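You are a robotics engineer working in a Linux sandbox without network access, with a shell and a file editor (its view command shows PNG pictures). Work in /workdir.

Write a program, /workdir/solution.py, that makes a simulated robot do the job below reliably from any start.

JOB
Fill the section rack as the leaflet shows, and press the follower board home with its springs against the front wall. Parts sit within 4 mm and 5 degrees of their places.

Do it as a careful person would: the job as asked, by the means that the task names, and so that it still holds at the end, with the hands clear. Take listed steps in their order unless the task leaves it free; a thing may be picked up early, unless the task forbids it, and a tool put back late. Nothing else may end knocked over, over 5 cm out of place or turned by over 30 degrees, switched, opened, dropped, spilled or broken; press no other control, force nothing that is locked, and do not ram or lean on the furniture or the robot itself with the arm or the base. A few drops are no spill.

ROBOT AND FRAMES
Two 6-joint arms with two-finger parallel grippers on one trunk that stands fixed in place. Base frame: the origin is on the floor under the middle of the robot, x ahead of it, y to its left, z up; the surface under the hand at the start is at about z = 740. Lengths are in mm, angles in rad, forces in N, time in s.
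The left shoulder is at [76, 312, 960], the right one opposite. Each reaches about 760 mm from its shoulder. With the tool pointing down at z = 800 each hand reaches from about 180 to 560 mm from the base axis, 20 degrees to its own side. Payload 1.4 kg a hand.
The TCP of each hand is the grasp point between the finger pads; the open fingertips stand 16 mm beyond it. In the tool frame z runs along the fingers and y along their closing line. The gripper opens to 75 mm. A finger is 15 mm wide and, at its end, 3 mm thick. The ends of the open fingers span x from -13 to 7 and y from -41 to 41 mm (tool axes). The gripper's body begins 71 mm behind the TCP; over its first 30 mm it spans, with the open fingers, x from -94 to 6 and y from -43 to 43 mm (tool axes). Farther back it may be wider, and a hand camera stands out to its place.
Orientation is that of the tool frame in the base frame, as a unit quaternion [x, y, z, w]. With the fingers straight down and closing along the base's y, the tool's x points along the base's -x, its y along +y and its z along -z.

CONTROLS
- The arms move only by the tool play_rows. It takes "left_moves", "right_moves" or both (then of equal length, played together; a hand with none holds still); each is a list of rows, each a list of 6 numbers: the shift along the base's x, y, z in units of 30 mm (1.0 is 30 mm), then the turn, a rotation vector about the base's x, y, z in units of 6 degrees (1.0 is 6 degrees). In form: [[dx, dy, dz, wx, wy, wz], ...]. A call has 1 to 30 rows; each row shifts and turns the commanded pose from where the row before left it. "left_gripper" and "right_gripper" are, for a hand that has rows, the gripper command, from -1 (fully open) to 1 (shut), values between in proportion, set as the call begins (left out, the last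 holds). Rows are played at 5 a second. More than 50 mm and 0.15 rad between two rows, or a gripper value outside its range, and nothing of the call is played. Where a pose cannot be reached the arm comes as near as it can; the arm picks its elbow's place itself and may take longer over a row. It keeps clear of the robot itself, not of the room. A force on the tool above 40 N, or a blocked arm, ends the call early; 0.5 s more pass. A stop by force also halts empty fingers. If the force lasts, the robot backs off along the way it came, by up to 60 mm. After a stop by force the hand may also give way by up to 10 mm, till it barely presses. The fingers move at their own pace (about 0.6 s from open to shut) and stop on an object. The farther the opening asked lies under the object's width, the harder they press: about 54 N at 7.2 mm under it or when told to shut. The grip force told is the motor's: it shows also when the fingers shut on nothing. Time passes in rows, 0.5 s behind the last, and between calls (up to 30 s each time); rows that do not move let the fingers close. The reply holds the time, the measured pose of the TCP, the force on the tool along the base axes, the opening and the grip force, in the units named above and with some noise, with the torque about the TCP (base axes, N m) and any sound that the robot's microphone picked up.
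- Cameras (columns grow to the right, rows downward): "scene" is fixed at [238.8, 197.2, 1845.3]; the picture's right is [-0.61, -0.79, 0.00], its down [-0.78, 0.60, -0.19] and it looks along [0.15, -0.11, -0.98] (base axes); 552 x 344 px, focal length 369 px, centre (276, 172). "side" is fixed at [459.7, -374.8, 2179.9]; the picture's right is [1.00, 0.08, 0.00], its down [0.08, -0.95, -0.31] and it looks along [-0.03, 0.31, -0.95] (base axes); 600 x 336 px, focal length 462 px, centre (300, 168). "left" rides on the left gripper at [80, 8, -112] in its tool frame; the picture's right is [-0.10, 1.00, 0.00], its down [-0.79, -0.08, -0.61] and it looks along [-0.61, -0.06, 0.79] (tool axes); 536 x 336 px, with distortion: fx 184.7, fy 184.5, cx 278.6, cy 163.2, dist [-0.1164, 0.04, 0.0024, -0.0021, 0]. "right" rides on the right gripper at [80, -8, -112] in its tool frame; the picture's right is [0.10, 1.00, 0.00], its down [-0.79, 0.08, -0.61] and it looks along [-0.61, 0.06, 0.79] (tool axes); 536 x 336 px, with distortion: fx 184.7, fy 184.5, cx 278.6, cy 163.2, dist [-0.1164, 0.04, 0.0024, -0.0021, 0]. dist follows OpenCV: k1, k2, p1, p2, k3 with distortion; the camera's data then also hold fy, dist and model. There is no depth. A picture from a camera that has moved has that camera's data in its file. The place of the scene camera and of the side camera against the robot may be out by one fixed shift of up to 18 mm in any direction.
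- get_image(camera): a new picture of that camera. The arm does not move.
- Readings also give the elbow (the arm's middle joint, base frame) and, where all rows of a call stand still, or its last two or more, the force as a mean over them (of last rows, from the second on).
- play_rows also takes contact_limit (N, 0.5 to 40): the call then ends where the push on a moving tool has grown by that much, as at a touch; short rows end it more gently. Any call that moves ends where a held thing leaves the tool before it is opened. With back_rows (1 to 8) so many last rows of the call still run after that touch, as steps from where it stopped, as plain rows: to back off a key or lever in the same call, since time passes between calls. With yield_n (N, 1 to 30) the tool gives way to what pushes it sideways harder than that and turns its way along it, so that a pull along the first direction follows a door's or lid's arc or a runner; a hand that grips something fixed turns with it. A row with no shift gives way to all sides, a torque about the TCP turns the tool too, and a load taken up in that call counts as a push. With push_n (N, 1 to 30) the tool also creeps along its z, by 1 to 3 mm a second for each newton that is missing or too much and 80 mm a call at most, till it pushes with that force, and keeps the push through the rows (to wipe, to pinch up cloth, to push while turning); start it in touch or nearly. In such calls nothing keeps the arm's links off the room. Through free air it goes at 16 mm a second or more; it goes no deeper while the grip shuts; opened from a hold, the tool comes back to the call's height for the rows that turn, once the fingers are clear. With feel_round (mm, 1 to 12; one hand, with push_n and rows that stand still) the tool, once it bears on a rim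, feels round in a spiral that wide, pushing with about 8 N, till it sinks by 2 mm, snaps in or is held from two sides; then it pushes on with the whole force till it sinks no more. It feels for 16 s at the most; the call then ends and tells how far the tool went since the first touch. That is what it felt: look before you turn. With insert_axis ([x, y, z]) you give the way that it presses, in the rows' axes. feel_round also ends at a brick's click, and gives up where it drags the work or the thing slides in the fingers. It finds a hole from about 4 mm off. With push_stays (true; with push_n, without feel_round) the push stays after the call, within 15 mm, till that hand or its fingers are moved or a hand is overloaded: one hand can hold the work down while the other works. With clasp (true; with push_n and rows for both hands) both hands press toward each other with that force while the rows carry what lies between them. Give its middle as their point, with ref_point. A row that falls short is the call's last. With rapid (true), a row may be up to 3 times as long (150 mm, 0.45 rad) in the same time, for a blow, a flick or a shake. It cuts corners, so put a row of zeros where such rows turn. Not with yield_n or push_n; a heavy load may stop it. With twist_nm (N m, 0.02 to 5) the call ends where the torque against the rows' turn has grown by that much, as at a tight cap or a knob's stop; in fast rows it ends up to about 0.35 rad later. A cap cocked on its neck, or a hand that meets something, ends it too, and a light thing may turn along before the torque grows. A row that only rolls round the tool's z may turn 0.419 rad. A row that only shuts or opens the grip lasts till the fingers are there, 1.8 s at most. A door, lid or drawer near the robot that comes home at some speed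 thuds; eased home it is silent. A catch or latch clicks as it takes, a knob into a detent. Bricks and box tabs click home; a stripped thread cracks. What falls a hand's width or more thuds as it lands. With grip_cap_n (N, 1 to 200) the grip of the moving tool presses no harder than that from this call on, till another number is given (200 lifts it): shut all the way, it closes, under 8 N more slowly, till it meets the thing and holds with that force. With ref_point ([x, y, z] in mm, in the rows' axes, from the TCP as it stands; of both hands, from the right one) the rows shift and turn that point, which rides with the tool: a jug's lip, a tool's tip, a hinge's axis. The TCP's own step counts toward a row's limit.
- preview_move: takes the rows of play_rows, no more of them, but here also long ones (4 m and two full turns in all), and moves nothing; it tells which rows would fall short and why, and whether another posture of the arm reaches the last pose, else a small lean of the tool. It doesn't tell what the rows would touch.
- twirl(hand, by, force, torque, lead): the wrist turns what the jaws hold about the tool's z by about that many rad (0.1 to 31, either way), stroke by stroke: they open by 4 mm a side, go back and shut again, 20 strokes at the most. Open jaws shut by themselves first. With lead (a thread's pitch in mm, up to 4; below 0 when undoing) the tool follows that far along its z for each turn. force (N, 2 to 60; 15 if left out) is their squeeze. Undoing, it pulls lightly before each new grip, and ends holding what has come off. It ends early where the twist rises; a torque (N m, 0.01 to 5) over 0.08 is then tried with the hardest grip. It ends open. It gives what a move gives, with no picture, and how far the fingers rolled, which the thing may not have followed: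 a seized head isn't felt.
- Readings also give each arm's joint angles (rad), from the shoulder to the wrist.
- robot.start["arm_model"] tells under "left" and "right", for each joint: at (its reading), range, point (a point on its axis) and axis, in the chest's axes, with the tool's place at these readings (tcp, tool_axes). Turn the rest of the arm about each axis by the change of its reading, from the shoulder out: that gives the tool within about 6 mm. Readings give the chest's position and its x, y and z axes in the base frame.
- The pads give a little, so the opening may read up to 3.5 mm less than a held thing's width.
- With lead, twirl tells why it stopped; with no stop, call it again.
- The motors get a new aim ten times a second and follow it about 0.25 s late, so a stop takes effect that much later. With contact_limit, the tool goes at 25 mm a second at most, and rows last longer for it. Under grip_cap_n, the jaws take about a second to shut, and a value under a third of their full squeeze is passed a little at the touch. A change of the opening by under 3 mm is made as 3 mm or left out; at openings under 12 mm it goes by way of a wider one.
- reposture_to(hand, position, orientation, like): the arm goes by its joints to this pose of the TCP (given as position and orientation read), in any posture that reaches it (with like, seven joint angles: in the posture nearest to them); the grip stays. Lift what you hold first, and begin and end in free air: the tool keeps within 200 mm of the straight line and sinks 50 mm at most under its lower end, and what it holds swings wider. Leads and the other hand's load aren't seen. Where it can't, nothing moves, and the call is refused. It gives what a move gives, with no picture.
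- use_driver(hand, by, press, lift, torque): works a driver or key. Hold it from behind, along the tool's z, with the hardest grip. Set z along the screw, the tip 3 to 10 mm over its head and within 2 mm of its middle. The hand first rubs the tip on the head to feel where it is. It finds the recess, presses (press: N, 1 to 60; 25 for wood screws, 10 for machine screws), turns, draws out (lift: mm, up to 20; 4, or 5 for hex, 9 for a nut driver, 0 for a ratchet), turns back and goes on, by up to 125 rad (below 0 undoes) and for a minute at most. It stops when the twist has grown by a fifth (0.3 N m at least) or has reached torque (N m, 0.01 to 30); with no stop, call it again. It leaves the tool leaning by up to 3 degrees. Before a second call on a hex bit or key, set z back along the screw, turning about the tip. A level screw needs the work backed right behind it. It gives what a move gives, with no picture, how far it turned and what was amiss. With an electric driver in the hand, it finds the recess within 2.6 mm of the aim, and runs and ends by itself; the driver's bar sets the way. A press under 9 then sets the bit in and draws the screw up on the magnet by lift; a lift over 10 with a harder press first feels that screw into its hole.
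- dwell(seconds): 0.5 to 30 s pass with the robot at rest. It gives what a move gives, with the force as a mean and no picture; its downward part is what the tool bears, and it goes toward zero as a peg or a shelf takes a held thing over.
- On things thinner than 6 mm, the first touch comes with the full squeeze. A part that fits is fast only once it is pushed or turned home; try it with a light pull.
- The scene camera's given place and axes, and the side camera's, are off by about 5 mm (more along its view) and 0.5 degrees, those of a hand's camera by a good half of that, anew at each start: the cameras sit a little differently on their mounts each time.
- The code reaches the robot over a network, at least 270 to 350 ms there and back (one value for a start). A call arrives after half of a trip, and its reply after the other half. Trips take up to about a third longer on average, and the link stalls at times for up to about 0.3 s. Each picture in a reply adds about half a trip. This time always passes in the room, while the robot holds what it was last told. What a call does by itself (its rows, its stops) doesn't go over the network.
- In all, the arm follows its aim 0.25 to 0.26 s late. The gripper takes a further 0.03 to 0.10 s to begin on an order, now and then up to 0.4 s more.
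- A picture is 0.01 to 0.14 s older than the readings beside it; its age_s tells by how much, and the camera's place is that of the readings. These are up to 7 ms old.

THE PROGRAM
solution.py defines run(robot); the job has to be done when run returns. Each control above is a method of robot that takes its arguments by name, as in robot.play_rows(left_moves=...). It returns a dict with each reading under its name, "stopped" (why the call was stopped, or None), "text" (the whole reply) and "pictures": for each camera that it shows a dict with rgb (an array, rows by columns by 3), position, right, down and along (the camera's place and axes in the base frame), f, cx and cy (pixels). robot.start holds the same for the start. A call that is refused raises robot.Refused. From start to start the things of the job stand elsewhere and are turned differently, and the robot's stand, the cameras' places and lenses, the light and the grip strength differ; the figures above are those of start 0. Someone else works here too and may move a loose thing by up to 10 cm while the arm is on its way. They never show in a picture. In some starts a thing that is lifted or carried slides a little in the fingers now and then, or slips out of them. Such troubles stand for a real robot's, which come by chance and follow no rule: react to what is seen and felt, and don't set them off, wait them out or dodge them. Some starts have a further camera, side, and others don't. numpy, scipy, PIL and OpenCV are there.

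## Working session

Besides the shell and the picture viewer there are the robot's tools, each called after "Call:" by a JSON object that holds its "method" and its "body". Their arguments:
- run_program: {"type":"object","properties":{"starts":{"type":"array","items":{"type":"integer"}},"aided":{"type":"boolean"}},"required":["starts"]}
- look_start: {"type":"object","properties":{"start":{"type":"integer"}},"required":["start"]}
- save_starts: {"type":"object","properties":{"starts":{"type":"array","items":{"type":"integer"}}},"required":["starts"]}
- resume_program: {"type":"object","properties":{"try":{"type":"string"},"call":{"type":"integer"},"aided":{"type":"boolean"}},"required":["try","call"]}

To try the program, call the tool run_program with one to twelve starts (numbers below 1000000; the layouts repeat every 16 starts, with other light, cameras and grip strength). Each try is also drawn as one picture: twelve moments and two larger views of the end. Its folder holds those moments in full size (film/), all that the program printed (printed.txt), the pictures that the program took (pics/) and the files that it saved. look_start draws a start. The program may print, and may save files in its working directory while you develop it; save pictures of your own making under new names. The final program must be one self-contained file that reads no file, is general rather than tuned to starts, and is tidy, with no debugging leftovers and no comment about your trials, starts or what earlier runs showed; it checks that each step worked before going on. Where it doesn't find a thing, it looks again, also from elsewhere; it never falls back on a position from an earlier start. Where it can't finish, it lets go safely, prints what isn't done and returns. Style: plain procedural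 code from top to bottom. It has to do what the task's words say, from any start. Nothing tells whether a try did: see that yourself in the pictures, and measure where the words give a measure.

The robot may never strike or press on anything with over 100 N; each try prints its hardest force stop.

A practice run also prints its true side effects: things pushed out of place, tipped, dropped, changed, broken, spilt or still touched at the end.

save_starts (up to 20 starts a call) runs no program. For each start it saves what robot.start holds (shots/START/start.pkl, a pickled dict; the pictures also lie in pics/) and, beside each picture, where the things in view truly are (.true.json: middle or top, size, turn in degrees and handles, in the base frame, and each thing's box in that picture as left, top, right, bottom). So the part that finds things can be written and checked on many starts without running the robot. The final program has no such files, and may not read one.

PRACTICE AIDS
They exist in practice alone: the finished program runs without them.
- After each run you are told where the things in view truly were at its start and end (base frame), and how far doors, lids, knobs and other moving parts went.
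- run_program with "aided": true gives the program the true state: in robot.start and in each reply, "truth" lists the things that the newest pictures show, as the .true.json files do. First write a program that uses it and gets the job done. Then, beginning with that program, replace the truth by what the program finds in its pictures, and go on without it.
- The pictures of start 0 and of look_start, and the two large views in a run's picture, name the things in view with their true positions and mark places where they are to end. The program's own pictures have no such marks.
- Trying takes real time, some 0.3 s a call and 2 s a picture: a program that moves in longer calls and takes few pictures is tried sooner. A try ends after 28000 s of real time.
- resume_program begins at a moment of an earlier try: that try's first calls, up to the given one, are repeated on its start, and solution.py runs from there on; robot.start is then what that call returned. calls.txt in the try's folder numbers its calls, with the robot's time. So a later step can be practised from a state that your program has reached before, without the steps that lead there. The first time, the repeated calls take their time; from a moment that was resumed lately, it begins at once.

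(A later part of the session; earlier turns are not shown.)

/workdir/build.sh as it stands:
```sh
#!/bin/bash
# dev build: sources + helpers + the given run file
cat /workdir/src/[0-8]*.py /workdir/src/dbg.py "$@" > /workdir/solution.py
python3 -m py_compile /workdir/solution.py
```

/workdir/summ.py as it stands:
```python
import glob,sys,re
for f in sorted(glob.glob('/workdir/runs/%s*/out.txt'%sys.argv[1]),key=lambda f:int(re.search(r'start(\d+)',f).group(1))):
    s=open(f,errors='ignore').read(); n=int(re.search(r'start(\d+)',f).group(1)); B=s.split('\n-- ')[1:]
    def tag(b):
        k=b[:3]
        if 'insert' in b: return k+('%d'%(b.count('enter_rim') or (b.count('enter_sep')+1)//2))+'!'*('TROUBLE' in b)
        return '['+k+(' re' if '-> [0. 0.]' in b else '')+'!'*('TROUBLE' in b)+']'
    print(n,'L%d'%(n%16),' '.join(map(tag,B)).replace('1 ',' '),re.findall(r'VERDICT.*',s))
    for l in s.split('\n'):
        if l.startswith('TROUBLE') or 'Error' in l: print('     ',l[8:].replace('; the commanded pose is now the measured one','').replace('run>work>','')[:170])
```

```bash
cd /workdir && ./build.sh && for s in 136 137 138 139 140 143; do echo == $s; grep -A4 '^stock' runs/044_start$s/out.txt | grep 'odd\|STATE' | paste - - | awk '{print}' | cut -c1-250 | sed 's/calls [0-9]*//' ; done 2>&1 | head -90
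```

```text
== 136
STATE s2 t 104.1 	   odd: [] found 13
STATE s8 t 774.9 	   odd: [([344.0, -69.0, 868.0], 90, [844.0, 892.0])] found 13
STATE s11 t 940.1 	   odd: [([335.0, -72.0, 868.0], 90, [844.0, 892.0]), ([349.0, -381.0, 955.0], 22, [884.0, 1025.0])] found 13
STATE s13 t 1256.9 	   odd: [([339.0, -28.0, 869.0], 116, [824.0, 914.0])] found 13
STATE s16 t 1448.5 	   odd: [([337.0, -35.0, 868.0], 90, [844.0, 892.0]), ([344.0, -382.0, 951.0], 11, [888.0, 1015.0])] found 13
STATE s18 t 1760.6 	   odd: [([335.0, -28.0, 869.0], 108, [829.0, 908.0])] found 13
STATE s20 t 2061.8 	   odd: [([335.0, -27.0, 869.0], 116, [824.0, 914.0])] found 13
STATE s23 t 2356.5 	   odd: [([335.0, -27.0, 869.0], 116, [824.0, 914.0])] found 13
STATE s25 t 2650.9 	   odd: [([335.0, -27.0, 869.0], 115, [824.0, 914.0])] found 13
STATE s27 t 2839.2 	   odd: [([335.0, -27.0, 869.0], 117, [824.0, 915.0])] found 13
STATE s29 t 3122.8 	   odd: [([340.0, -28.0, 869.0], 117, [824.0, 915.0])] found 13
STATE s31 t 3420.2 	   odd: [([339.0, -28.0, 869.0], 117, [824.0, 915.0])] found 13
== 137
STATE s2 t 102.3 	   odd: [] found 13
STATE s9 t 656.9 	   odd: [([316.0, 305.0, 764.0], 90, [740.0, 788.0])] found 13
STATE s12 t 1095.9 	   odd: [([389.0, 64.0, 876.0], 94, [840.0, 912.0]), ([316.0, 305.0, 764.0], 90, [740.0, 788.0])] found 12
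STATE s15 t 1518.0 	   odd: [([389.0, 64.0, 876.0], 94, [840.0, 912.0]), ([316.0, 305.0, 764.0], 90, [740.0, 788.0])] found 12
STATE s18 t 1937.7 	   odd: [([468.0, 76.0, 909.0], 3, [854.0, 965.0]), ([382.0, 58.0, 878.0], 98, [837.0, 919.0]), ([316.0, 305.0, 764.0], 90, [740.0, 788.0])] found 11
STATE s21 t 2106.3 	   odd: [([572.0, 93.0, 764.0], 90, [740.0, 788.0]), ([390.0, 70.0, 871.0], 82, [838.0, 904.0]), ([316.0, 305.0, 764.0], 90, [740.0, 788.0]), ([307.0, -367.0, 953.0], 20, [882.0, 1024.0])] found 11
STATE s24 t 2284.2 	   odd: [([572.0, 93.0, 764.0], 90, [740.0, 788.0]), ([385.0, 76.0, 868.0], 90, [844.0, 892.0]), ([316.0, 305.0, 764.0], 90, [740.0, 788.0]), ([312.0, -367.0, 951.0], 18, [882.0, 1020.0])] found 11
STATE s27 t 2675.9 	   odd: [([572.0, 93.0, 764.0], 90, [740.0, 788.0]), ([385.0, 76.0, 868.0], 90, [844.0, 892.0]), ([316.0, 305.0, 764.0], 90, [740.0, 788.0])] found 12
STATE s30 t 2881.4 	   odd: [([572.0, 93.0, 764.0], 90, [740.0, 788.0]), ([387.0, 76.0, 868.0], 90, [844.0, 892.0]), ([316.0, 305.0, 764.0], 90, [740.0, 788.0]), ([332.0, 390.0, 972.0], 25, [898.0, 1045.0])] found 12
STATE s33 t 3065.8 	   odd: [([572.0, 93.0, 764.0], 90, [740.0, 788.0]), ([386.0, 77.0, 868.0], 90, [844.0, 892.0]), ([316.0, 305.0, 764.0], 90, [740.0, 788.0]), ([333.0, 388.0, 971.0], 24, [898.0, 1044.0])] found 12
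STATE s36 t 3493.8 	   odd: [([572.0, 93.0, 764.0], 90, [740.0, 788.0]), ([386.0, 77.0, 868.0], 90, [844.0, 892.0]), ([316.0, 305.0, 764.0], 90, [740.0, 788.0]), ([236.0, -152.0, 764.0], 90, [740.0, 788.0])] found 12
== 138
STATE s2 t 105.9 	   odd: [] found 13
STATE s9 t 959.8 	   odd: [([501.0, 46.0, 880.0], 76, [843.0, 916.0])] found 12
STATE s12 t 1420.4 	   odd: [([501.0, 46.0, 880.0], 76, [843.0, 916.0]), ([373.0, 206.0, 766.0], 90, [740.0, 791.0])] found 12
STATE s15 t 1871.0 	   odd: [([501.0, 46.0, 880.0], 76, [843.0, 916.0]), ([390.0, 215.0, 764.0], 90, [740.0, 788.0]), ([241.0, 195.0, 761.0], 90, [733.0, 788.0])] found 12
STATE s18 t 2049.7 	   odd: [([309.0, 376.0, 960.0], 19, [890.0, 1029.0]), ([455.0, -59.0, 873.0], 69, [828.0, 918.0]), ([390.0, 215.0, 764.0], 90, [740.0, 788.0]), ([241.0, 195.0, 761.0], 90, [733.0, 788.0])] found 12
STATE s20 t 2157.5 	   odd: [([310.0, 375.0, 960.0], 19, [890.0, 1030.0]), ([455.0, -59.0, 873.0], 69, [828.0, 918.0]), ([390.0, 215.0, 764.0], 90, [740.0, 788.0]), ([241.0, 195.0, 761.0], 90, [733.0, 788.0])] found 12
STATE s22 t 2263.7 	   odd: [([310.0, 375.0, 961.0], 19, [892.0, 1031.0]), ([455.0, -59.0, 873.0], 69, [828.0, 918.0]), ([390.0, 215.0, 764.0], 90, [740.0, 788.0]), ([241.0, 195.0, 761.0], 90, [733.0, 788.0])] found 12
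STATE s24 t 2368.6 	   odd: [([312.0, 376.0, 961.0], 19, [891.0, 1031.0]), ([455.0, -59.0, 873.0], 69, [828.0, 918.0]), ([390.0, 215.0, 764.0], 90, [740.0, 788.0]), ([241.0, 195.0, 761.0], 90, [733.0, 788.0])] found 12
STATE s26 t 2472.3 	   odd: [([310.0, 375.0, 961.0], 19, [891.0, 1031.0]), ([455.0, -59.0, 873.0], 69, [828.0, 918.0]), ([390.0, 215.0, 764.0], 90, [740.0, 788.0]), ([241.0, 195.0, 761.0], 90, [733.0, 788.0])] found 12
STATE s28 t 2574.8 	   odd: [([314.0, 376.0, 961.0], 18, [892.0, 1030.0]), ([455.0, -59.0, 873.0], 69, [828.0, 918.0]), ([390.0, 215.0, 764.0], 90, [740.0, 788.0]), ([241.0, 195.0, 761.0], 90, [733.0, 788.0])] found 12
STATE s30 t 2677.4 	   odd: [([312.0, 376.0, 959.0], 18, [890.0, 1028.0]), ([455.0, -59.0, 873.0], 69, [828.0, 918.0]), ([390.0, 215.0, 764.0], 90, [740.0, 788.0]), ([241.0, 195.0, 761.0], 90, [733.0, 788.0])] found 12
STATE s32 t 3074.3 	   odd: [([455.0, -59.0, 873.0], 69, [828.0, 918.0]), ([390.0, 215.0, 764.0], 90, [740.0, 788.0]), ([241.0, 195.0, 761.0], 90, [733.0, 788.0])] found 12
STATE s34 t 3461.7 	   odd: [([455.0, -59.0, 873.0], 69, [828.0, 918.0]), ([390.0, 215.0, 764.0], 90, [740.0, 788.0]), ([241.0, 195.0, 761.0], 90, [733.0, 788.0])] found 12
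== 139
STATE s2 t 101.7 	   odd: [] found 13
STATE s4 t 323.9 	   odd: [] found 13
STATE s10 t 1094.3 	   odd: [([431.0, 133.0, 864.0], 90, [836.0, 892.0])] found 12
STATE s13 t 1509.8 	   odd: [([431.0, 133.0, 864.0], 90, [836.0, 892.0])] found 12
STATE s15 t 1913.5 	   odd: [([431.0, 133.0, 864.0], 90, [836.0, 892.0])] found 12
STATE s18 t 2329.3 	   odd: [([431.0, 133.0, 864.0], 90, [836.0, 892.0])] found 12
STATE s21 t 2733.6 	   odd: [([431.0, 133.0, 864.0], 90, [836.0, 892.0])] found 12
STATE s23 t 3141.6 	   odd: [([431.0, 133.0, 864.0], 90, [836.0, 892.0])] found 12
STATE s26 t 3556.8 	   odd: [([431.0, 133.0, 864.0], 90, [836.0, 892.0])] found 12
== 140
STATE s2 t 106.5 	   odd: [] found 13
STATE s4 t 287.1 	   odd: [] found 13
STATE s12 t 1145.7 	   odd: [([405.0, -268.0, 764.0], 90, [740.0, 788.0])] found 13
STATE s16 t 1574.3 	   odd: [([468.0, 364.0, 780.0], 92, [740.0, 820.0]), ([405.0, -268.0, 764.0], 90, [740.0, 788.0])] found 13
STATE s19 t 1758.9 	   odd: [([468.0, 364.0, 780.0], 92, [740.0, 820.0]), ([405.0, -268.0, 764.0], 90, [740.0, 788.0])] found 13
STATE s22 t 2166.0 	   odd: [([468.0, 364.0, 780.0], 92, [740.0, 820.0]), ([405.0, -268.0, 764.0], 90, [740.0, 788.0])] found 12
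STATE s25 t 2592.4 	   odd: [([468.0, 364.0, 780.0], 92, [740.0, 820.0]), ([405.0, -268.0, 764.0], 90, [740.0, 788.0])] found 12
STATE s28 t 2995.4 	   odd: [([447.0, 216.0, 779.0], 89, [740.0, 818.0]), ([468.0, 364.0, 780.0], 92, [740.0, 820.0]), ([405.0, -268.0, 764.0], 90, [740.0, 788.0])] found 12
STATE s31 t 3374.8 	   odd: [([447.0, 216.0, 779.0], 89, [740.0, 818.0]), ([468.0, 364.0, 780.0], 92, [740.0, 820.0]), ([405.0, -268.0, 764.0], 90, [740.0, 788.0])] found 12
== 143
STATE s2 t 103.7 	   odd: [] found 13
STATE s9 t 890.7 	   odd: [([364.0, 395.0, 976.0], 46, [897.0, 1055.0])] found 13
STATE s13 t 1168.8 	   odd: [([477.0, 318.0, 764.0], 90, [740.0, 788.0])] found 13
STATE s16 t 1367.7 	   odd: [([477.0, 318.0, 764.0], 90, [740.0, 788.0])] found 13
STATE s19 t 1549.5 	   odd: [([477.0, 318.0, 764.0], 90, [740.0, 788.0])] found 13
STATE s23 t 1769.0 	STATE s24 t 1873.0 calls 744
   odd: [([477.0, 318.0, 764.0], 90, [740.0, 788.0])] found 13	STATE s27 t 2069.1 
   odd: [([477.0, 318.0, 764.0], 90, [740.0, 788.0])] found 13	STATE s30 t 2263.3 
   odd: [([477.0, 318.0, 764.0], 90, [740.0, 788.0])] found 13	STATE s33 t 2449.8 
   odd: [([477.0, 318.0, 764.0], 90, [740.0, 788.0])] found 13	STATE s36 t 2644.3 
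   odd: [([477.0, 318.0, 764.0], 90, [740.0, 788.0])] found 13	STATE s40 t 2874.6 
STATE s41 t 3209.2 	   odd: [([477.0, 318.0, 764.0], 90, [740.0, 788.0]), ([0.0, -334.0, 24.0], 90, [0.0, 48.0])] found 12
```

Call:
{"method": "run_program", "body": {"starts": [144,145,146,147,148,149,150,151,152,153,154,155], "aided": true}}

```text
start 144: the program ran to its end; ended at 1640 s after 715 calls; force stops 0; side effects: none; picture: runs/050_start144/film.png
truly, at the start (base frame, mm): section rack middle [501.0, 31.0, 798.0], turned 3.0 degrees; separator middle [475.0, 439.0, 792.0], turned 0.0 degrees; separator middle [475.0, 406.0, 792.0], turned 0.0 degrees; separator middle [475.0, 371.0, 792.0], turned 0.0 degrees; comb section middle [625.0, 242.0, 794.0], turned -67.0 degrees; comb section middle [647.0, -176.0, 794.0], turned -82.0 degrees; comb section middle [508.0, 280.0, 794.0], turned -81.0 degrees; comb section middle [498.0, -173.0, 794.0], turned -80.0 degrees; comb section middle [396.0, 282.0, 794.0], turned -97.0 degrees; comb section middle [403.0, -178.0, 794.0], turned -89.0 degrees; comb section middle [299.0, 290.0, 794.0], turned -68.0 degrees; comb section middle [306.0, -75.0, 794.0], turned -100.0 degrees; sprung follower board middle [475.0, -304.0, 802.0], turned -180.0 degrees
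truly, at the end (base frame, mm): section rack middle [428.0, 32.0, 798.0], turned 3.0 degrees; separator middle [430.0, -8.0, 800.0], turned 3.0 degrees; separator middle [428.0, 43.0, 800.0], turned 3.0 degrees; separator middle [425.0, 94.0, 800.0], turned 3.0 degrees; comb section middle [483.0, 19.0, 800.0], turned 3.0 degrees; comb section middle [485.0, -31.0, 800.0], turned -177.0 degrees; comb section middle [372.0, 66.0, 800.0], turned -177.0 degrees; comb section middle [377.0, -36.0, 800.0], turned -177.0 degrees; comb section middle [369.0, 117.0, 800.0], turned -177.0 degrees; comb section middle [374.0, 15.0, 800.0], turned -178.0 degrees; comb section middle [478.0, 122.0, 800.0], turned 2.0 degrees; comb section middle [480.0, 71.0, 800.0], turned 3.0 degrees; sprung follower board middle [433.0, -70.0, 801.0], turned 3.0 degrees
Taking a fresh look, since the left arm stopped short: stopped in row 6 (left hand): the held thing left the tool; the commanded pose is now the measured one.

start 145: the program ran to its end; ended at 1356 s after 576 calls; force stops 0; side effects: none; picture: runs/050_start145/film.png
truly, at the start (base frame, mm): section rack middle [486.0, 77.0, 798.0], turned -90.0 degrees; separator middle [475.0, 489.0, 792.0], turned 0.0 degrees; separator middle [475.0, 456.0, 792.0], turned 0.0 degrees; separator middle [475.0, 421.0, 792.0], turned 0.0 degrees; comb section middle [561.0, 332.0, 794.0], turned -93.0 degrees; comb section middle [580.0, -123.0, 794.0], turned -92.0 degrees; comb section middle [476.0, 335.0, 794.0], turned -82.0 degrees; comb section middle [487.0, -129.0, 794.0], turned -88.0 degrees; comb section middle [398.0, 310.0, 794.0], turned -86.0 degrees; comb section middle [402.0,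 -158.0, 794.0], turned -102.0 degrees; comb section middle [329.0, 268.0, 794.0], turned -91.0 degrees; comb section middle [298.0, -12.0, 794.0], turned -75.0 degrees; sprung follower board middle [475.0, -254.0, 802.0], turned -180.0 degrees
truly, at the end (base frame, mm): section rack middle [375.0, 58.0, 798.0], turned -90.0 degrees; separator middle [334.0, 58.0, 800.0], turned -90.0 degrees; separator middle [437.0, 57.0, 800.0], turned -90.0 degrees; separator middle [386.0, 58.0, 800.0], turned -90.0 degrees; comb section middle [360.0, 113.0, 800.0], turned -90.0 degrees; comb section middle [309.0, 111.0, 800.0], turned -90.0 degrees; comb section middle [462.0, 3.0, 800.0], turned -90.0 degrees; comb section middle [359.0, 4.0, 800.0], turned -90.0 degrees; comb section middle [462.0, 113.0, 800.0], turned 90.0 degrees; comb section middle [309.0, 3.0, 800.0], turned -90.0 degrees; comb section middle [411.0, 112.0, 800.0], turned 90.0 degrees; comb section middle [411.0, 4.0, 800.0], turned -90.0 degrees; sprung follower board middle [272.0, 58.0, 801.0], turned -90.0 degrees

start 146: the program ran to its end; ended at 3285 s after 1311 calls; force stops 0; side effects: none; picture: runs/050_start146/film.png
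truly, at the start (base frame, mm): section rack middle [481.0, 37.0, 798.0], turned -99.0 degrees; separator middle [475.0, 439.0, 792.0], turned 0.0 degrees; separator middle [475.0, 406.0, 792.0], turned 0.0 degrees; separator middle [475.0, 371.0, 792.0], turned 0.0 degrees; comb section middle [603.0, 273.0, 794.0], turned -66.0 degrees; comb section middle [621.0, -177.0, 794.0], turned -118.0 degrees; comb section middle [497.0, 266.0, 794.0], turned -93.0 degrees; comb section middle [517.0, -205.0, 794.0], turned -86.0 degrees; comb section middle [397.0, 265.0, 794.0], turned -80.0 degrees; comb section middle [443.0, -215.0, 794.0], turned -95.0 degrees; comb section middle [306.0, 277.0, 794.0], turned -79.0 degrees; comb section middle [303.0, -189.0, 794.0], turned -70.0 degrees; sprung follower board middle [475.0, -304.0, 802.0], turned -180.0 degrees
truly, at the end (base frame, mm): section rack middle [387.0, 17.0, 798.0], turned -99.0 degrees; separator middle [398.0, 16.0, 800.0], turned -99.0 degrees; separator middle [347.0, 23.0, 800.0], turned -99.0 degrees; separator middle [449.0, 7.0, 800.0], turned -99.0 degrees; comb section middle [603.0, 273.0, 794.0], turned -66.0 degrees; comb section middle [329.0, 81.0, 800.0], turned -99.0 degrees; comb section middle [381.0, 74.0, 800.0], turned 81.0 degrees; comb section middle [364.0, -35.0, 800.0], turned 81.0 degrees; comb section middle [433.0, 65.0, 800.0], turned 81.0 degrees; comb section middle [416.0, -41.0, 800.0], turned -99.0 degrees; comb section middle [483.0, 58.0, 800.0], turned 81.0 degrees; comb section middle [466.0, -50.0, 800.0], turned 81.0 degrees; sprung follower board middle [475.0, -304.0, 802.0], turned -180.0 degrees
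Taking a fresh look, since the fingers have missed the section.
Taking a fresh look, since a section is missing or cannot be stood up.
Taking a fresh look, since a section is missing or cannot be stood up.
Taking a fresh look, since a section is missing or cannot be stood up.
Taking a fresh look, since a section is missing or cannot be stood up.
Taking a fresh look, since a section is missing or cannot be stood up.
Not done: still to go in: section, follower.

start 147: the program ran to its end; ended at 1429 s after 626 calls; force stops 0; side effects: none; picture: runs/050_start147/film.png
truly, at the start (base frame, mm): section rack middle [448.0, -11.0, 798.0], turned -81.0 degrees; separator middle [425.0, 389.0, 792.0], turned 0.0 degrees; separator middle [425.0, 356.0, 792.0], turned 0.0 degrees; separator middle [425.0, 321.0, 792.0], turned 0.0 degrees; comb section middle [570.0, 219.0, 794.0], turned -69.0 degrees; comb section middle [578.0, -240.0, 794.0], turned -91.0 degrees; comb section middle [429.0, 204.0, 794.0], turned -81.0 degrees; comb section middle [455.0, -238.0, 794.0], turned -77.0 degrees; comb section middle [352.0, 227.0, 794.0], turned -92.0 degrees; comb section middle [353.0, -228.0, 794.0], turned -86.0 degrees; comb section middle [237.0, 223.0, 794.0], turned -80.0 degrees; comb section middle [254.0, -197.0, 794.0], turned 176.0 degrees; sprung follower board middle [425.0, -354.0, 802.0], turned -180.0 degrees
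truly, at the end (base frame, mm): section rack middle [376.0, 1.0, 798.0], turned -82.0 degrees; separator middle [388.0, 1.0, 800.0], turned -82.0 degrees; separator middle [337.0, -6.0, 800.0], turned -82.0 degrees; separator middle [439.0, 9.0, 800.0], turned -82.0 degrees; comb section middle [318.0, -62.0, 800.0], turned -81.0 degrees; comb section middle [354.0, 52.0, 800.0], turned -82.0 degrees; comb section middle [457.0, 67.0, 800.0], turned -82.0 degrees; comb section middle [471.0, -41.0, 800.0], turned 98.0 degrees; comb section middle [405.0, 60.0, 800.0], turned 98.0 degrees; comb section middle [421.0, -48.0, 800.0], turned 98.0 degrees; comb section middle [303.0, 46.0, 800.0], turned -82.0 degrees; comb section middle [369.0, -56.0, 800.0], turned -82.0 degrees; sprung follower board middle [276.0, -13.0, 801.0], turned -82.0 degrees

start 148: the program ran to its end; ended at 1315 s after 553 calls; force stops 0; side effects: none; picture: runs/050_start148/film.png
truly, at the start (base frame, mm): section rack middle [440.0, 129.0, 798.0], turned -89.0 degrees; separator middle [425.0, 539.0, 792.0], turned 0.0 degrees; separator middle [425.0, 506.0, 792.0], turned 0.0 degrees; separator middle [425.0, 471.0, 792.0], turned 0.0 degrees; comb section middle [542.0, 344.0, 794.0], turned 153.0 degrees; comb section middle [539.0, -92.0, 794.0], turned -103.0 degrees; comb section middle [429.0, 326.0, 794.0], turned -104.0 degrees; comb section middle [448.0, -79.0, 794.0], turned -90.0 degrees; comb section middle [346.0, 341.0, 794.0], turned -82.0 degrees; comb section middle [349.0, -112.0, 794.0], turned 108.0 degrees; comb section middle [240.0, 387.0, 794.0], turned -97.0 degrees; comb section middle [240.0, -99.0, 794.0], turned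 -120.0 degrees; sprung follower board middle [425.0, -204.0, 802.0], turned -180.0 degrees
truly, at the end (base frame, mm): section rack middle [388.0, 128.0, 798.0], turned -89.0 degrees; separator middle [400.0, 127.0, 800.0], turned -89.0 degrees; separator middle [347.0, 127.0, 800.0], turned -89.0 degrees; separator middle [451.0, 128.0, 800.0], turned -89.0 degrees; comb section middle [427.0, 75.0, 800.0], turned 91.0 degrees; comb section middle [320.0, 180.0, 800.0], turned -89.0 degrees; comb section middle [475.0, 185.0, 800.0], turned 92.0 degrees; comb section middle [323.0, 71.0, 800.0], turned -89.0 degrees; comb section middle [478.0, 76.0, 800.0], turned 91.0 degrees; comb section middle [374.0, 73.0, 800.0], turned 91.0 degrees; comb section middle [424.0, 183.0, 800.0], turned 92.0 degrees; comb section middle [371.0, 182.0, 800.0], turned -89.0 degrees; sprung follower board middle [287.0, 125.0, 801.0], turned -89.0 degrees; divider middle [305.0, -748.0, 800.0], turned 0.0 degrees; mini frame middle [480.0, -743.0, 799.0], turned 0.0 degrees

start 149: the program ran to its end; ended at 1299 s after 547 calls; force stops 0; side effects: none; picture: runs/050_start149/film.png
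truly, at the start (base frame, mm): section rack middle [360.0, 40.0, 798.0], turned -90.0 degrees; separator middle [375.0, 439.0, 792.0], turned 0.0 degrees; separator middle [375.0, 406.0, 792.0], turned 0.0 degrees; separator middle [375.0, 371.0, 792.0], turned 0.0 degrees; comb section middle [463.0, 286.0, 794.0], turned -93.0 degrees; comb section middle [491.0, -180.0, 794.0], turned 84.0 degrees; comb section middle [379.0, 270.0, 794.0], turned -76.0 degrees; comb section middle [394.0, -193.0, 794.0], turned -81.0 degrees; comb section middle [292.0, 239.0, 794.0], turned -96.0 degrees; comb section middle [305.0, -166.0, 794.0], turned -90.0 degrees; comb section middle [195.0, 262.0, 794.0], turned -81.0 degrees; comb section middle [231.0, -137.0, 796.0], turned -39.0 degrees; sprung follower board middle [375.0, -304.0, 802.0], turned 180.0 degrees; leaflet middle [641.0, 161.0, 873.0], turned -98.0 degrees
truly, at the end (base frame, mm): section rack middle [360.0, 40.0, 798.0], turned -90.0 degrees; separator middle [320.0, 40.0, 800.0], turned -90.0 degrees; separator middle [423.0, 39.0, 800.0], turned -90.0 degrees; separator middle [371.0, 41.0, 800.0], turned -90.0 degrees; comb section middle [449.0, -14.0, 800.0], turned 90.0 degrees; comb section middle [345.0, -15.0, 800.0], turned 90.0 degrees; comb section middle [397.0, 94.0, 800.0], turned 90.0 degrees; comb section middle [398.0, -14.0, 800.0], turned 90.0 degrees; comb section middle [448.0, 95.0, 800.0], turned 90.0 degrees; comb section middle [294.0, -15.0, 800.0], turned -90.0 degrees; comb section middle [293.0, 93.0, 800.0], turned 91.0 degrees; comb section middle [346.0, 94.0, 800.0], turned -90.0 degrees; sprung follower board middle [258.0, 40.0, 801.0], turned -90.0 degrees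; leaflet middle [641.0, 161.0, 873.0], turned -98.0 degrees

start 150: the program ran to its end; ended at 1516 s after 628 calls; force stops 0; side effects: none; picture: runs/050_start150/film.png
truly, at the start (base frame, mm): section rack middle [401.0, 150.0, 798.0], turned -86.0 degrees; separator middle [425.0, 539.0, 792.0], turned 0.0 degrees; separator middle [425.0, 506.0, 792.0], turned 0.0 degrees; separator middle [425.0, 471.0, 792.0], turned 0.0 degrees; comb section middle [542.0, 362.0, 794.0], turned -117.0 degrees; comb section middle [551.0, -55.0, 794.0], turned 156.0 degrees; comb section middle [426.0, 354.0, 794.0], turned -92.0 degrees; comb section middle [433.0, -85.0, 794.0], turned -86.0 degrees; comb section middle [343.0, 356.0, 794.0], turned -84.0 degrees; comb section middle [340.0, -98.0, 794.0], turned -83.0 degrees; comb section middle [250.0, 402.0, 794.0], turned -91.0 degrees; comb section middle [246.0, -93.0, 794.0], turned -95.0 degrees; sprung follower board middle [425.0, -204.0, 802.0], turned -180.0 degrees
truly, at the end (base frame, mm): section rack middle [401.0, 150.0, 798.0], turned -86.0 degrees; separator middle [464.0, 155.0, 800.0], turned -86.0 degrees; separator middle [361.0, 149.0, 800.0], turned -86.0 degrees; separator middle [412.0, 150.0, 800.0], turned 94.0 degrees; comb section middle [390.0, 96.0, 800.0], turned 94.0 degrees; comb section middle [332.0, 200.0, 800.0], turned -86.0 degrees; comb section middle [493.0, 103.0, 800.0], turned 94.0 degrees; comb section middle [340.0, 91.0, 800.0], turned -86.0 degrees; comb section middle [486.0, 211.0, 800.0], turned 94.0 degrees; comb section middle [441.0, 98.0, 800.0], turned -86.0 degrees; comb section middle [435.0, 208.0, 800.0], turned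 94.0 degrees; comb section middle [383.0, 204.0, 800.0], turned -86.0 degrees; sprung follower board middle [299.0, 144.0, 801.0], turned -86.0 degrees; divider middle [305.0, -748.0, 800.0], turned 0.0 degrees; mini frame middle [480.0, -743.0, 799.0], turned 0.0 degrees

start 151: the program ran to its end; ended at 1898 s after 794 calls; force stops 0; side effects: none; picture: runs/050_start151/film.png
truly, at the start (base frame, mm): section rack middle [451.0, 54.0, 798.0], turned -93.0 degrees; separator middle [425.0, 439.0, 792.0], turned 0.0 degrees; separator middle [425.0, 406.0, 792.0], turned 0.0 degrees; separator middle [425.0, 371.0, 792.0], turned 0.0 degrees; comb section middle [500.0, 265.0, 794.0], turned -90.0 degrees; comb section middle [576.0, -165.0, 794.0], turned -76.0 degrees; comb section middle [433.0, 280.0, 794.0], turned -91.0 degrees; comb section middle [442.0, -201.0, 794.0], turned -73.0 degrees; comb section middle [342.0, 266.0, 794.0], turned -85.0 degrees; comb section middle [347.0, -158.0, 794.0], turned -84.0 degrees; comb section middle [233.0, 233.0, 794.0], turned -76.0 degrees; comb section middle [232.0, -74.0, 794.0], turned -86.0 degrees; sprung follower board middle [425.0, -304.0, 802.0], turned -180.0 degrees
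truly, at the end (base frame, mm): section rack middle [352.0, 41.0, 798.0], turned -92.0 degrees; separator middle [312.0, 41.0, 800.0], turned -92.0 degrees; separator middle [415.0, 37.0, 800.0], turned -92.0 degrees; separator middle [363.0, 40.0, 800.0], turned -92.0 degrees; comb section middle [391.0, 94.0, 800.0], turned 88.0 degrees; comb section middle [285.0, -10.0, 800.0], turned -92.0 degrees; comb section middle [442.0, 92.0, 800.0], turned 88.0 degrees; comb section middle [335.0, -14.0, 800.0], turned 88.0 degrees; comb section middle [387.0, -16.0, 800.0], turned 88.0 degrees; comb section middle [438.0, -16.0, 800.0], turned -93.0 degrees; comb section middle [289.0, 98.0, 800.0], turned -92.0 degrees; comb section middle [339.0, 96.0, 800.0], turned -92.0 degrees; sprung follower board middle [250.0, 45.0, 801.0], turned -92.0 degrees
Taking a fresh look, since the fingers have missed the section.
Taking a fresh look, since a section does not sit at its place.

start 152: the program ran to its end; ended at 1212 s after 545 calls; force stops 0; side effects: none; picture: runs/050_start152/film.png
truly, at the start (base frame, mm): section rack middle [406.0, -9.0, 798.0], turned 169.0 degrees; separator middle [425.0, 389.0, 792.0], turned 0.0 degrees; separator middle [425.0, 356.0, 792.0], turned 0.0 degrees; separator middle [425.0, 321.0, 792.0], turned 0.0 degrees; comb section middle [510.0, 227.0, 794.0], turned -92.0 degrees; comb section middle [545.0, -252.0, 794.0], turned -93.0 degrees; comb section middle [434.0, 207.0, 794.0], turned -91.0 degrees; comb section middle [470.0, -265.0, 794.0], turned -98.0 degrees; comb section middle [360.0, 224.0, 794.0], turned -83.0 degrees; comb section middle [347.0, -263.0, 794.0], turned -85.0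 degrees; comb section middle [249.0, 242.0, 794.0], turned 25.0 degrees; comb section middle [223.0, -244.0, 794.0], turned -91.0 degrees; sprung follower board middle [425.0, -354.0, 802.0], turned -180.0 degrees
truly, at the end (base frame, mm): section rack middle [373.0, -30.0, 798.0], turned 171.0 degrees; separator middle [379.0, 10.0, 800.0], turned -9.0 degrees; separator middle [362.0, -92.0, 800.0], turned -9.0 degrees; separator middle [372.0, -41.0, 800.0], turned -9.0 degrees; comb section middle [428.0, -24.0, 800.0], turned -9.0 degrees; comb section middle [313.0, -57.0, 800.0], turned -9.0 degrees; comb section middle [420.0, -76.0, 800.0], turned -9.0 degrees; comb section middle [305.0, -108.0, 800.0], turned -9.0 degrees; comb section middle [321.0, -7.0, 800.0], turned -9.0 degrees; comb section middle [412.0, -126.0, 800.0], turned -10.0 degrees; comb section middle [330.0, 44.0, 800.0], turned -9.0 degrees; comb section middle [437.0, 26.0, 800.0], turned -9.0 degrees; sprung follower board middle [390.0, 71.0, 801.0], turned 171.0 degrees

start 153: the program ran to its end; ended at 1312 s after 574 calls; force stops 0; side effects: none; picture: runs/050_start153/film.png
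truly, at the start (base frame, mm): section rack middle [506.0, 78.0, 798.0], turned -96.0 degrees; separator middle [475.0, 489.0, 792.0], turned 0.0 degrees; separator middle [475.0, 456.0, 792.0], turned 0.0 degrees; separator middle [475.0, 421.0, 792.0], turned 0.0 degrees; comb section middle [556.0, 321.0, 794.0], turned -88.0 degrees; comb section middle [561.0, -131.0, 794.0], turned -85.0 degrees; comb section middle [480.0, 304.0, 794.0], turned -93.0 degrees; comb section middle [480.0, -126.0, 794.0], turned -90.0 degrees; comb section middle [404.0, 326.0, 794.0], turned -93.0 degrees; comb section middle [398.0, -145.0, 794.0], turned -94.0 degrees; comb section middle [291.0, 330.0, 794.0], turned -118.0 degrees; comb section middle [283.0, -72.0, 794.0], turned -108.0 degrees; sprung follower board middle [475.0, -254.0, 802.0], turned -180.0 degrees
truly, at the end (base frame, mm): section rack middle [372.0, 110.0, 798.0], turned -96.0 degrees; separator middle [383.0, 109.0, 800.0], turned -96.0 degrees; separator middle [434.0, 103.0, 800.0], turned -96.0 degrees; separator middle [332.0, 115.0, 800.0], turned -96.0 degrees; comb section middle [363.0, 166.0, 800.0], turned -97.0 degrees; comb section middle [311.0, 172.0, 800.0], turned -96.0 degrees; comb section middle [454.0, 46.0, 800.0], turned -96.0 degrees; comb section middle [351.0, 59.0, 800.0], turned -96.0 degrees; comb section middle [465.0, 156.0, 800.0], turned 84.0 degrees; comb section middle [299.0, 63.0, 800.0], turned -96.0 degrees; comb section middle [415.0, 161.0, 800.0], turned -96.0 degrees; comb section middle [403.0, 53.0, 800.0], turned -96.0 degrees; sprung follower board middle [270.0, 122.0, 801.0], turned -96.0 degrees

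start 154: the program ran to its end; ended at 1294 s after 555 calls; force stops 0; side effects: none; picture: runs/050_start154/film.png
truly, at the start (base frame, mm): section rack middle [441.0, -26.0, 798.0], turned -86.0 degrees; separator middle [475.0, 389.0, 792.0], turned 0.0 degrees; separator middle [475.0, 356.0, 792.0], turned 0.0 degrees; separator middle [475.0, 321.0, 792.0], turned 0.0 degrees; comb section middle [564.0, 188.0, 794.0], turned -90.0 degrees; comb section middle [568.0, -246.0, 794.0], turned -94.0 degrees; comb section middle [475.0, 210.0, 794.0], turned -87.0 degrees; comb section middle [492.0, -231.0, 794.0], turned -86.0 degrees; comb section middle [394.0, 215.0, 794.0], turned 87.0 degrees; comb section middle [402.0, -255.0, 794.0], turned -100.0 degrees; comb section middle [310.0, 223.0, 794.0], turned -90.0 degrees; comb section middle [311.0, -272.0, 794.0], turned -94.0 degrees; sprung follower board middle [475.0, -354.0, 802.0], turned -180.0 degrees
truly, at the end (base frame, mm): section rack middle [411.0, -25.0, 798.0], turned -86.0 degrees; separator middle [422.0, -25.0, 800.0], turned -85.0 degrees; separator middle [473.0, -21.0, 800.0], turned -85.0 degrees; separator middle [371.0, -29.0, 800.0], turned -86.0 degrees; comb section middle [341.0, 24.0, 800.0], turned -85.0 degrees; comb section middle [349.0, -84.0, 800.0], turned -85.0 degrees; comb section middle [494.0, 36.0, 800.0], turned -85.0 degrees; comb section middle [452.0, -77.0, 800.0], turned 94.0 degrees; comb section middle [393.0, 28.0, 800.0], turned -85.0 degrees; comb section middle [504.0, -73.0, 800.0], turned 95.0 degrees; comb section middle [443.0, 31.0, 800.0], turned -85.0 degrees; comb section middle [401.0, -80.0, 800.0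], turned 95.0 degrees; sprung follower board middle [309.0, -33.0, 801.0], turned -86.0 degrees

start 155: the program ran to its end; ended at 1583 s after 657 calls; force stops 0; side effects: none; picture: runs/050_start155/film.png
truly, at the start (base frame, mm): section rack middle [453.0, 83.0, 798.0], turned -88.0 degrees; separator middle [425.0, 489.0, 792.0], turned 0.0 degrees; separator middle [425.0, 456.0, 792.0], turned 0.0 degrees; separator middle [425.0, 421.0, 792.0], turned 0.0 degrees; comb section middle [541.0, 314.0, 794.0], turned -123.0 degrees; comb section middle [595.0, -128.0, 794.0], turned -175.0 degrees; comb section middle [442.0, 322.0, 794.0], turned -86.0 degrees; comb section middle [444.0, -163.0, 794.0], turned -58.0 degrees; comb section middle [346.0, 289.0, 794.0], turned -86.0 degrees; comb section middle [348.0, -118.0, 794.0], turned -82.0 degrees; comb section middle [245.0, 196.0, 794.0], turned -74.0 degrees; comb section middle [215.0, -8.0, 794.0], turned -90.0 degrees; sprung follower board middle [425.0, -254.0, 802.0], turned -180.0 degrees
truly, at the end (base frame, mm): section rack middle [379.0, 81.0, 798.0], turned -88.0 degrees; separator middle [391.0, 82.0, 800.0], turned -88.0 degrees; separator middle [339.0, 80.0, 800.0], turned -88.0 degrees; separator middle [442.0, 83.0, 800.0], turned -88.0 degrees; comb section middle [415.0, 137.0, 800.0], turned 92.0 degrees; comb section middle [316.0, 25.0, 800.0], turned -88.0 degrees; comb section middle [469.0, 30.0, 800.0], turned 92.0 degrees; comb section middle [367.0, 27.0, 800.0], turned 91.0 degrees; comb section middle [466.0, 138.0, 800.0], turned -88.0 degrees; comb section middle [363.0, 135.0, 800.0], turned -89.0 degrees; comb section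 middle [312.0, 134.0, 800.0], turned -89.0 degrees; comb section middle [418.0, 29.0, 800.0], turned -88.0 degrees; sprung follower board middle [278.0, 79.0, 801.0], turned -88.0 degrees
```

```bash
cd /workdir && python3 summ.py 050 | cut -c1-220
```

```text
144 L0 [sec] [rac] sep3 sep sep sec [sec!] sec sec sec sec sec sec [sec] sec [fol] fol1 ['VERDICT [1.2 0.  1. ] [0, 1, 0, 0, 1, 0, 1, 1, 1, 1, 1, 1]']
      the left arm stopped short: stopped in row 6 (left hand): the held thing left the tool in fill_rack>fetch>pick_up>lift>go_through>follow>play
145 L1 [sec] [rac] sep sep sep sec sec sec sec sec sec sec sec fol1 ['VERDICT [1.4 0.  0. ] [1, 0, 1, 1, 1, 1, 1, 1, 1, 1, 1, 1]']
146 L2 [rac] sep sep4 sep sec sec3 sec sec sec2 sec [sec!] sec [sec re!] ['VERDICT [386.2   0.   81. ] [0, 1, 0, 1, 1, 1, 2, 1, 1, 2, 51, 386]']
      the fingers have missed the section in fill_rack>fetch>pick_up>grab
      a section is missing or cannot be stood up in fill_rack>fetch>pick_up
      a section is missing or cannot be stood up in fill_rack>fetch>pick_up
      a section is missing or cannot be stood up in fill_rack>fetch>pick_up
      a section is missing or cannot be stood up in fill_rack>fetch>pick_up
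      a section is missing or cannot be stood up in fill_rack>fetch>pick_up
147 L3 [rac] sep sep sep sec3 sec sec sec sec sec3 sec sec fol1 ['VERDICT [1.9 0.  1. ] [1, 2, 2, 1, 1, 0, 1, 1, 1, 0, 0, 1]']
148 L4 [rac] sep sep sep sec sec sec sec sec sec sec sec fol1 ['VERDICT [1.9 0.  1. ] [1, 2, 1, 1, 1, 0, 2, 1, 1, 2, 2, 2]']
149 L5 sep sep sep sec sec sec sec2 sec sec sec [sec] sec fol1 ['VERDICT [1.8 0.  1. ] [1, 1, 0, 1, 1, 0, 1, 1, 1, 2, 1, 1]']
150 L6 sep sep sep sec sec sec sec sec sec sec [sec] sec fol1 ['VERDICT [1.8 0.  0. ] [1, 1, 2, 1, 1, 2, 1, 1, 1, 1, 1, 2]']
151 L7 [rac] [rac] sep sep sep sec [sec!] [sec] [rac] sec sec sec sec4 sec sec sec [sec re] [sec re] [sec re!] [sec re] fol1 ['VERDICT [1.9 0.  1. ] [2, 1, 1, 0, 0, 0, 1, 0, 1, 1, 1, 1]']
      the fingers have missed the section in fill_rack>fetch>pick_up>grab
      a section does not sit at its place in fill_rack>seat_parts
152 L8 [rac] sep2 sep sep sec sec sec sec sec sec sec sec fol1 ['VERDICT [1.5 0.  1. ] [1, 1, 0, 1, 1, 2, 1, 1, 1, 1, 1, 1]']
153 L9 [rac] sep sep2 sep sec sec sec [sec re] sec sec sec sec sec fol1 ['VERDICT [1.9 0.  1. ] [0, 0, 1, 1, 1, 1, 1, 0, 2, 2, 2, 2]']
154 L10 [rac] sep sep sep sec sec sec sec sec sec sec [sec re] sec fol1 ['VERDICT [1.4 0.  1. ] [0, 1, 1, 1, 1, 1, 1, 0, 1, 1, 0, 1]']
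155 L11 [sec] [sec] [rac] sep sep sep sec sec sec4 sec sec sec sec sec fol1 ['VERDICT [2.1 0.  1. ] [1, 1, 1, 1, 0, 1, 1, 1, 1, 1, 1, 2]']
```

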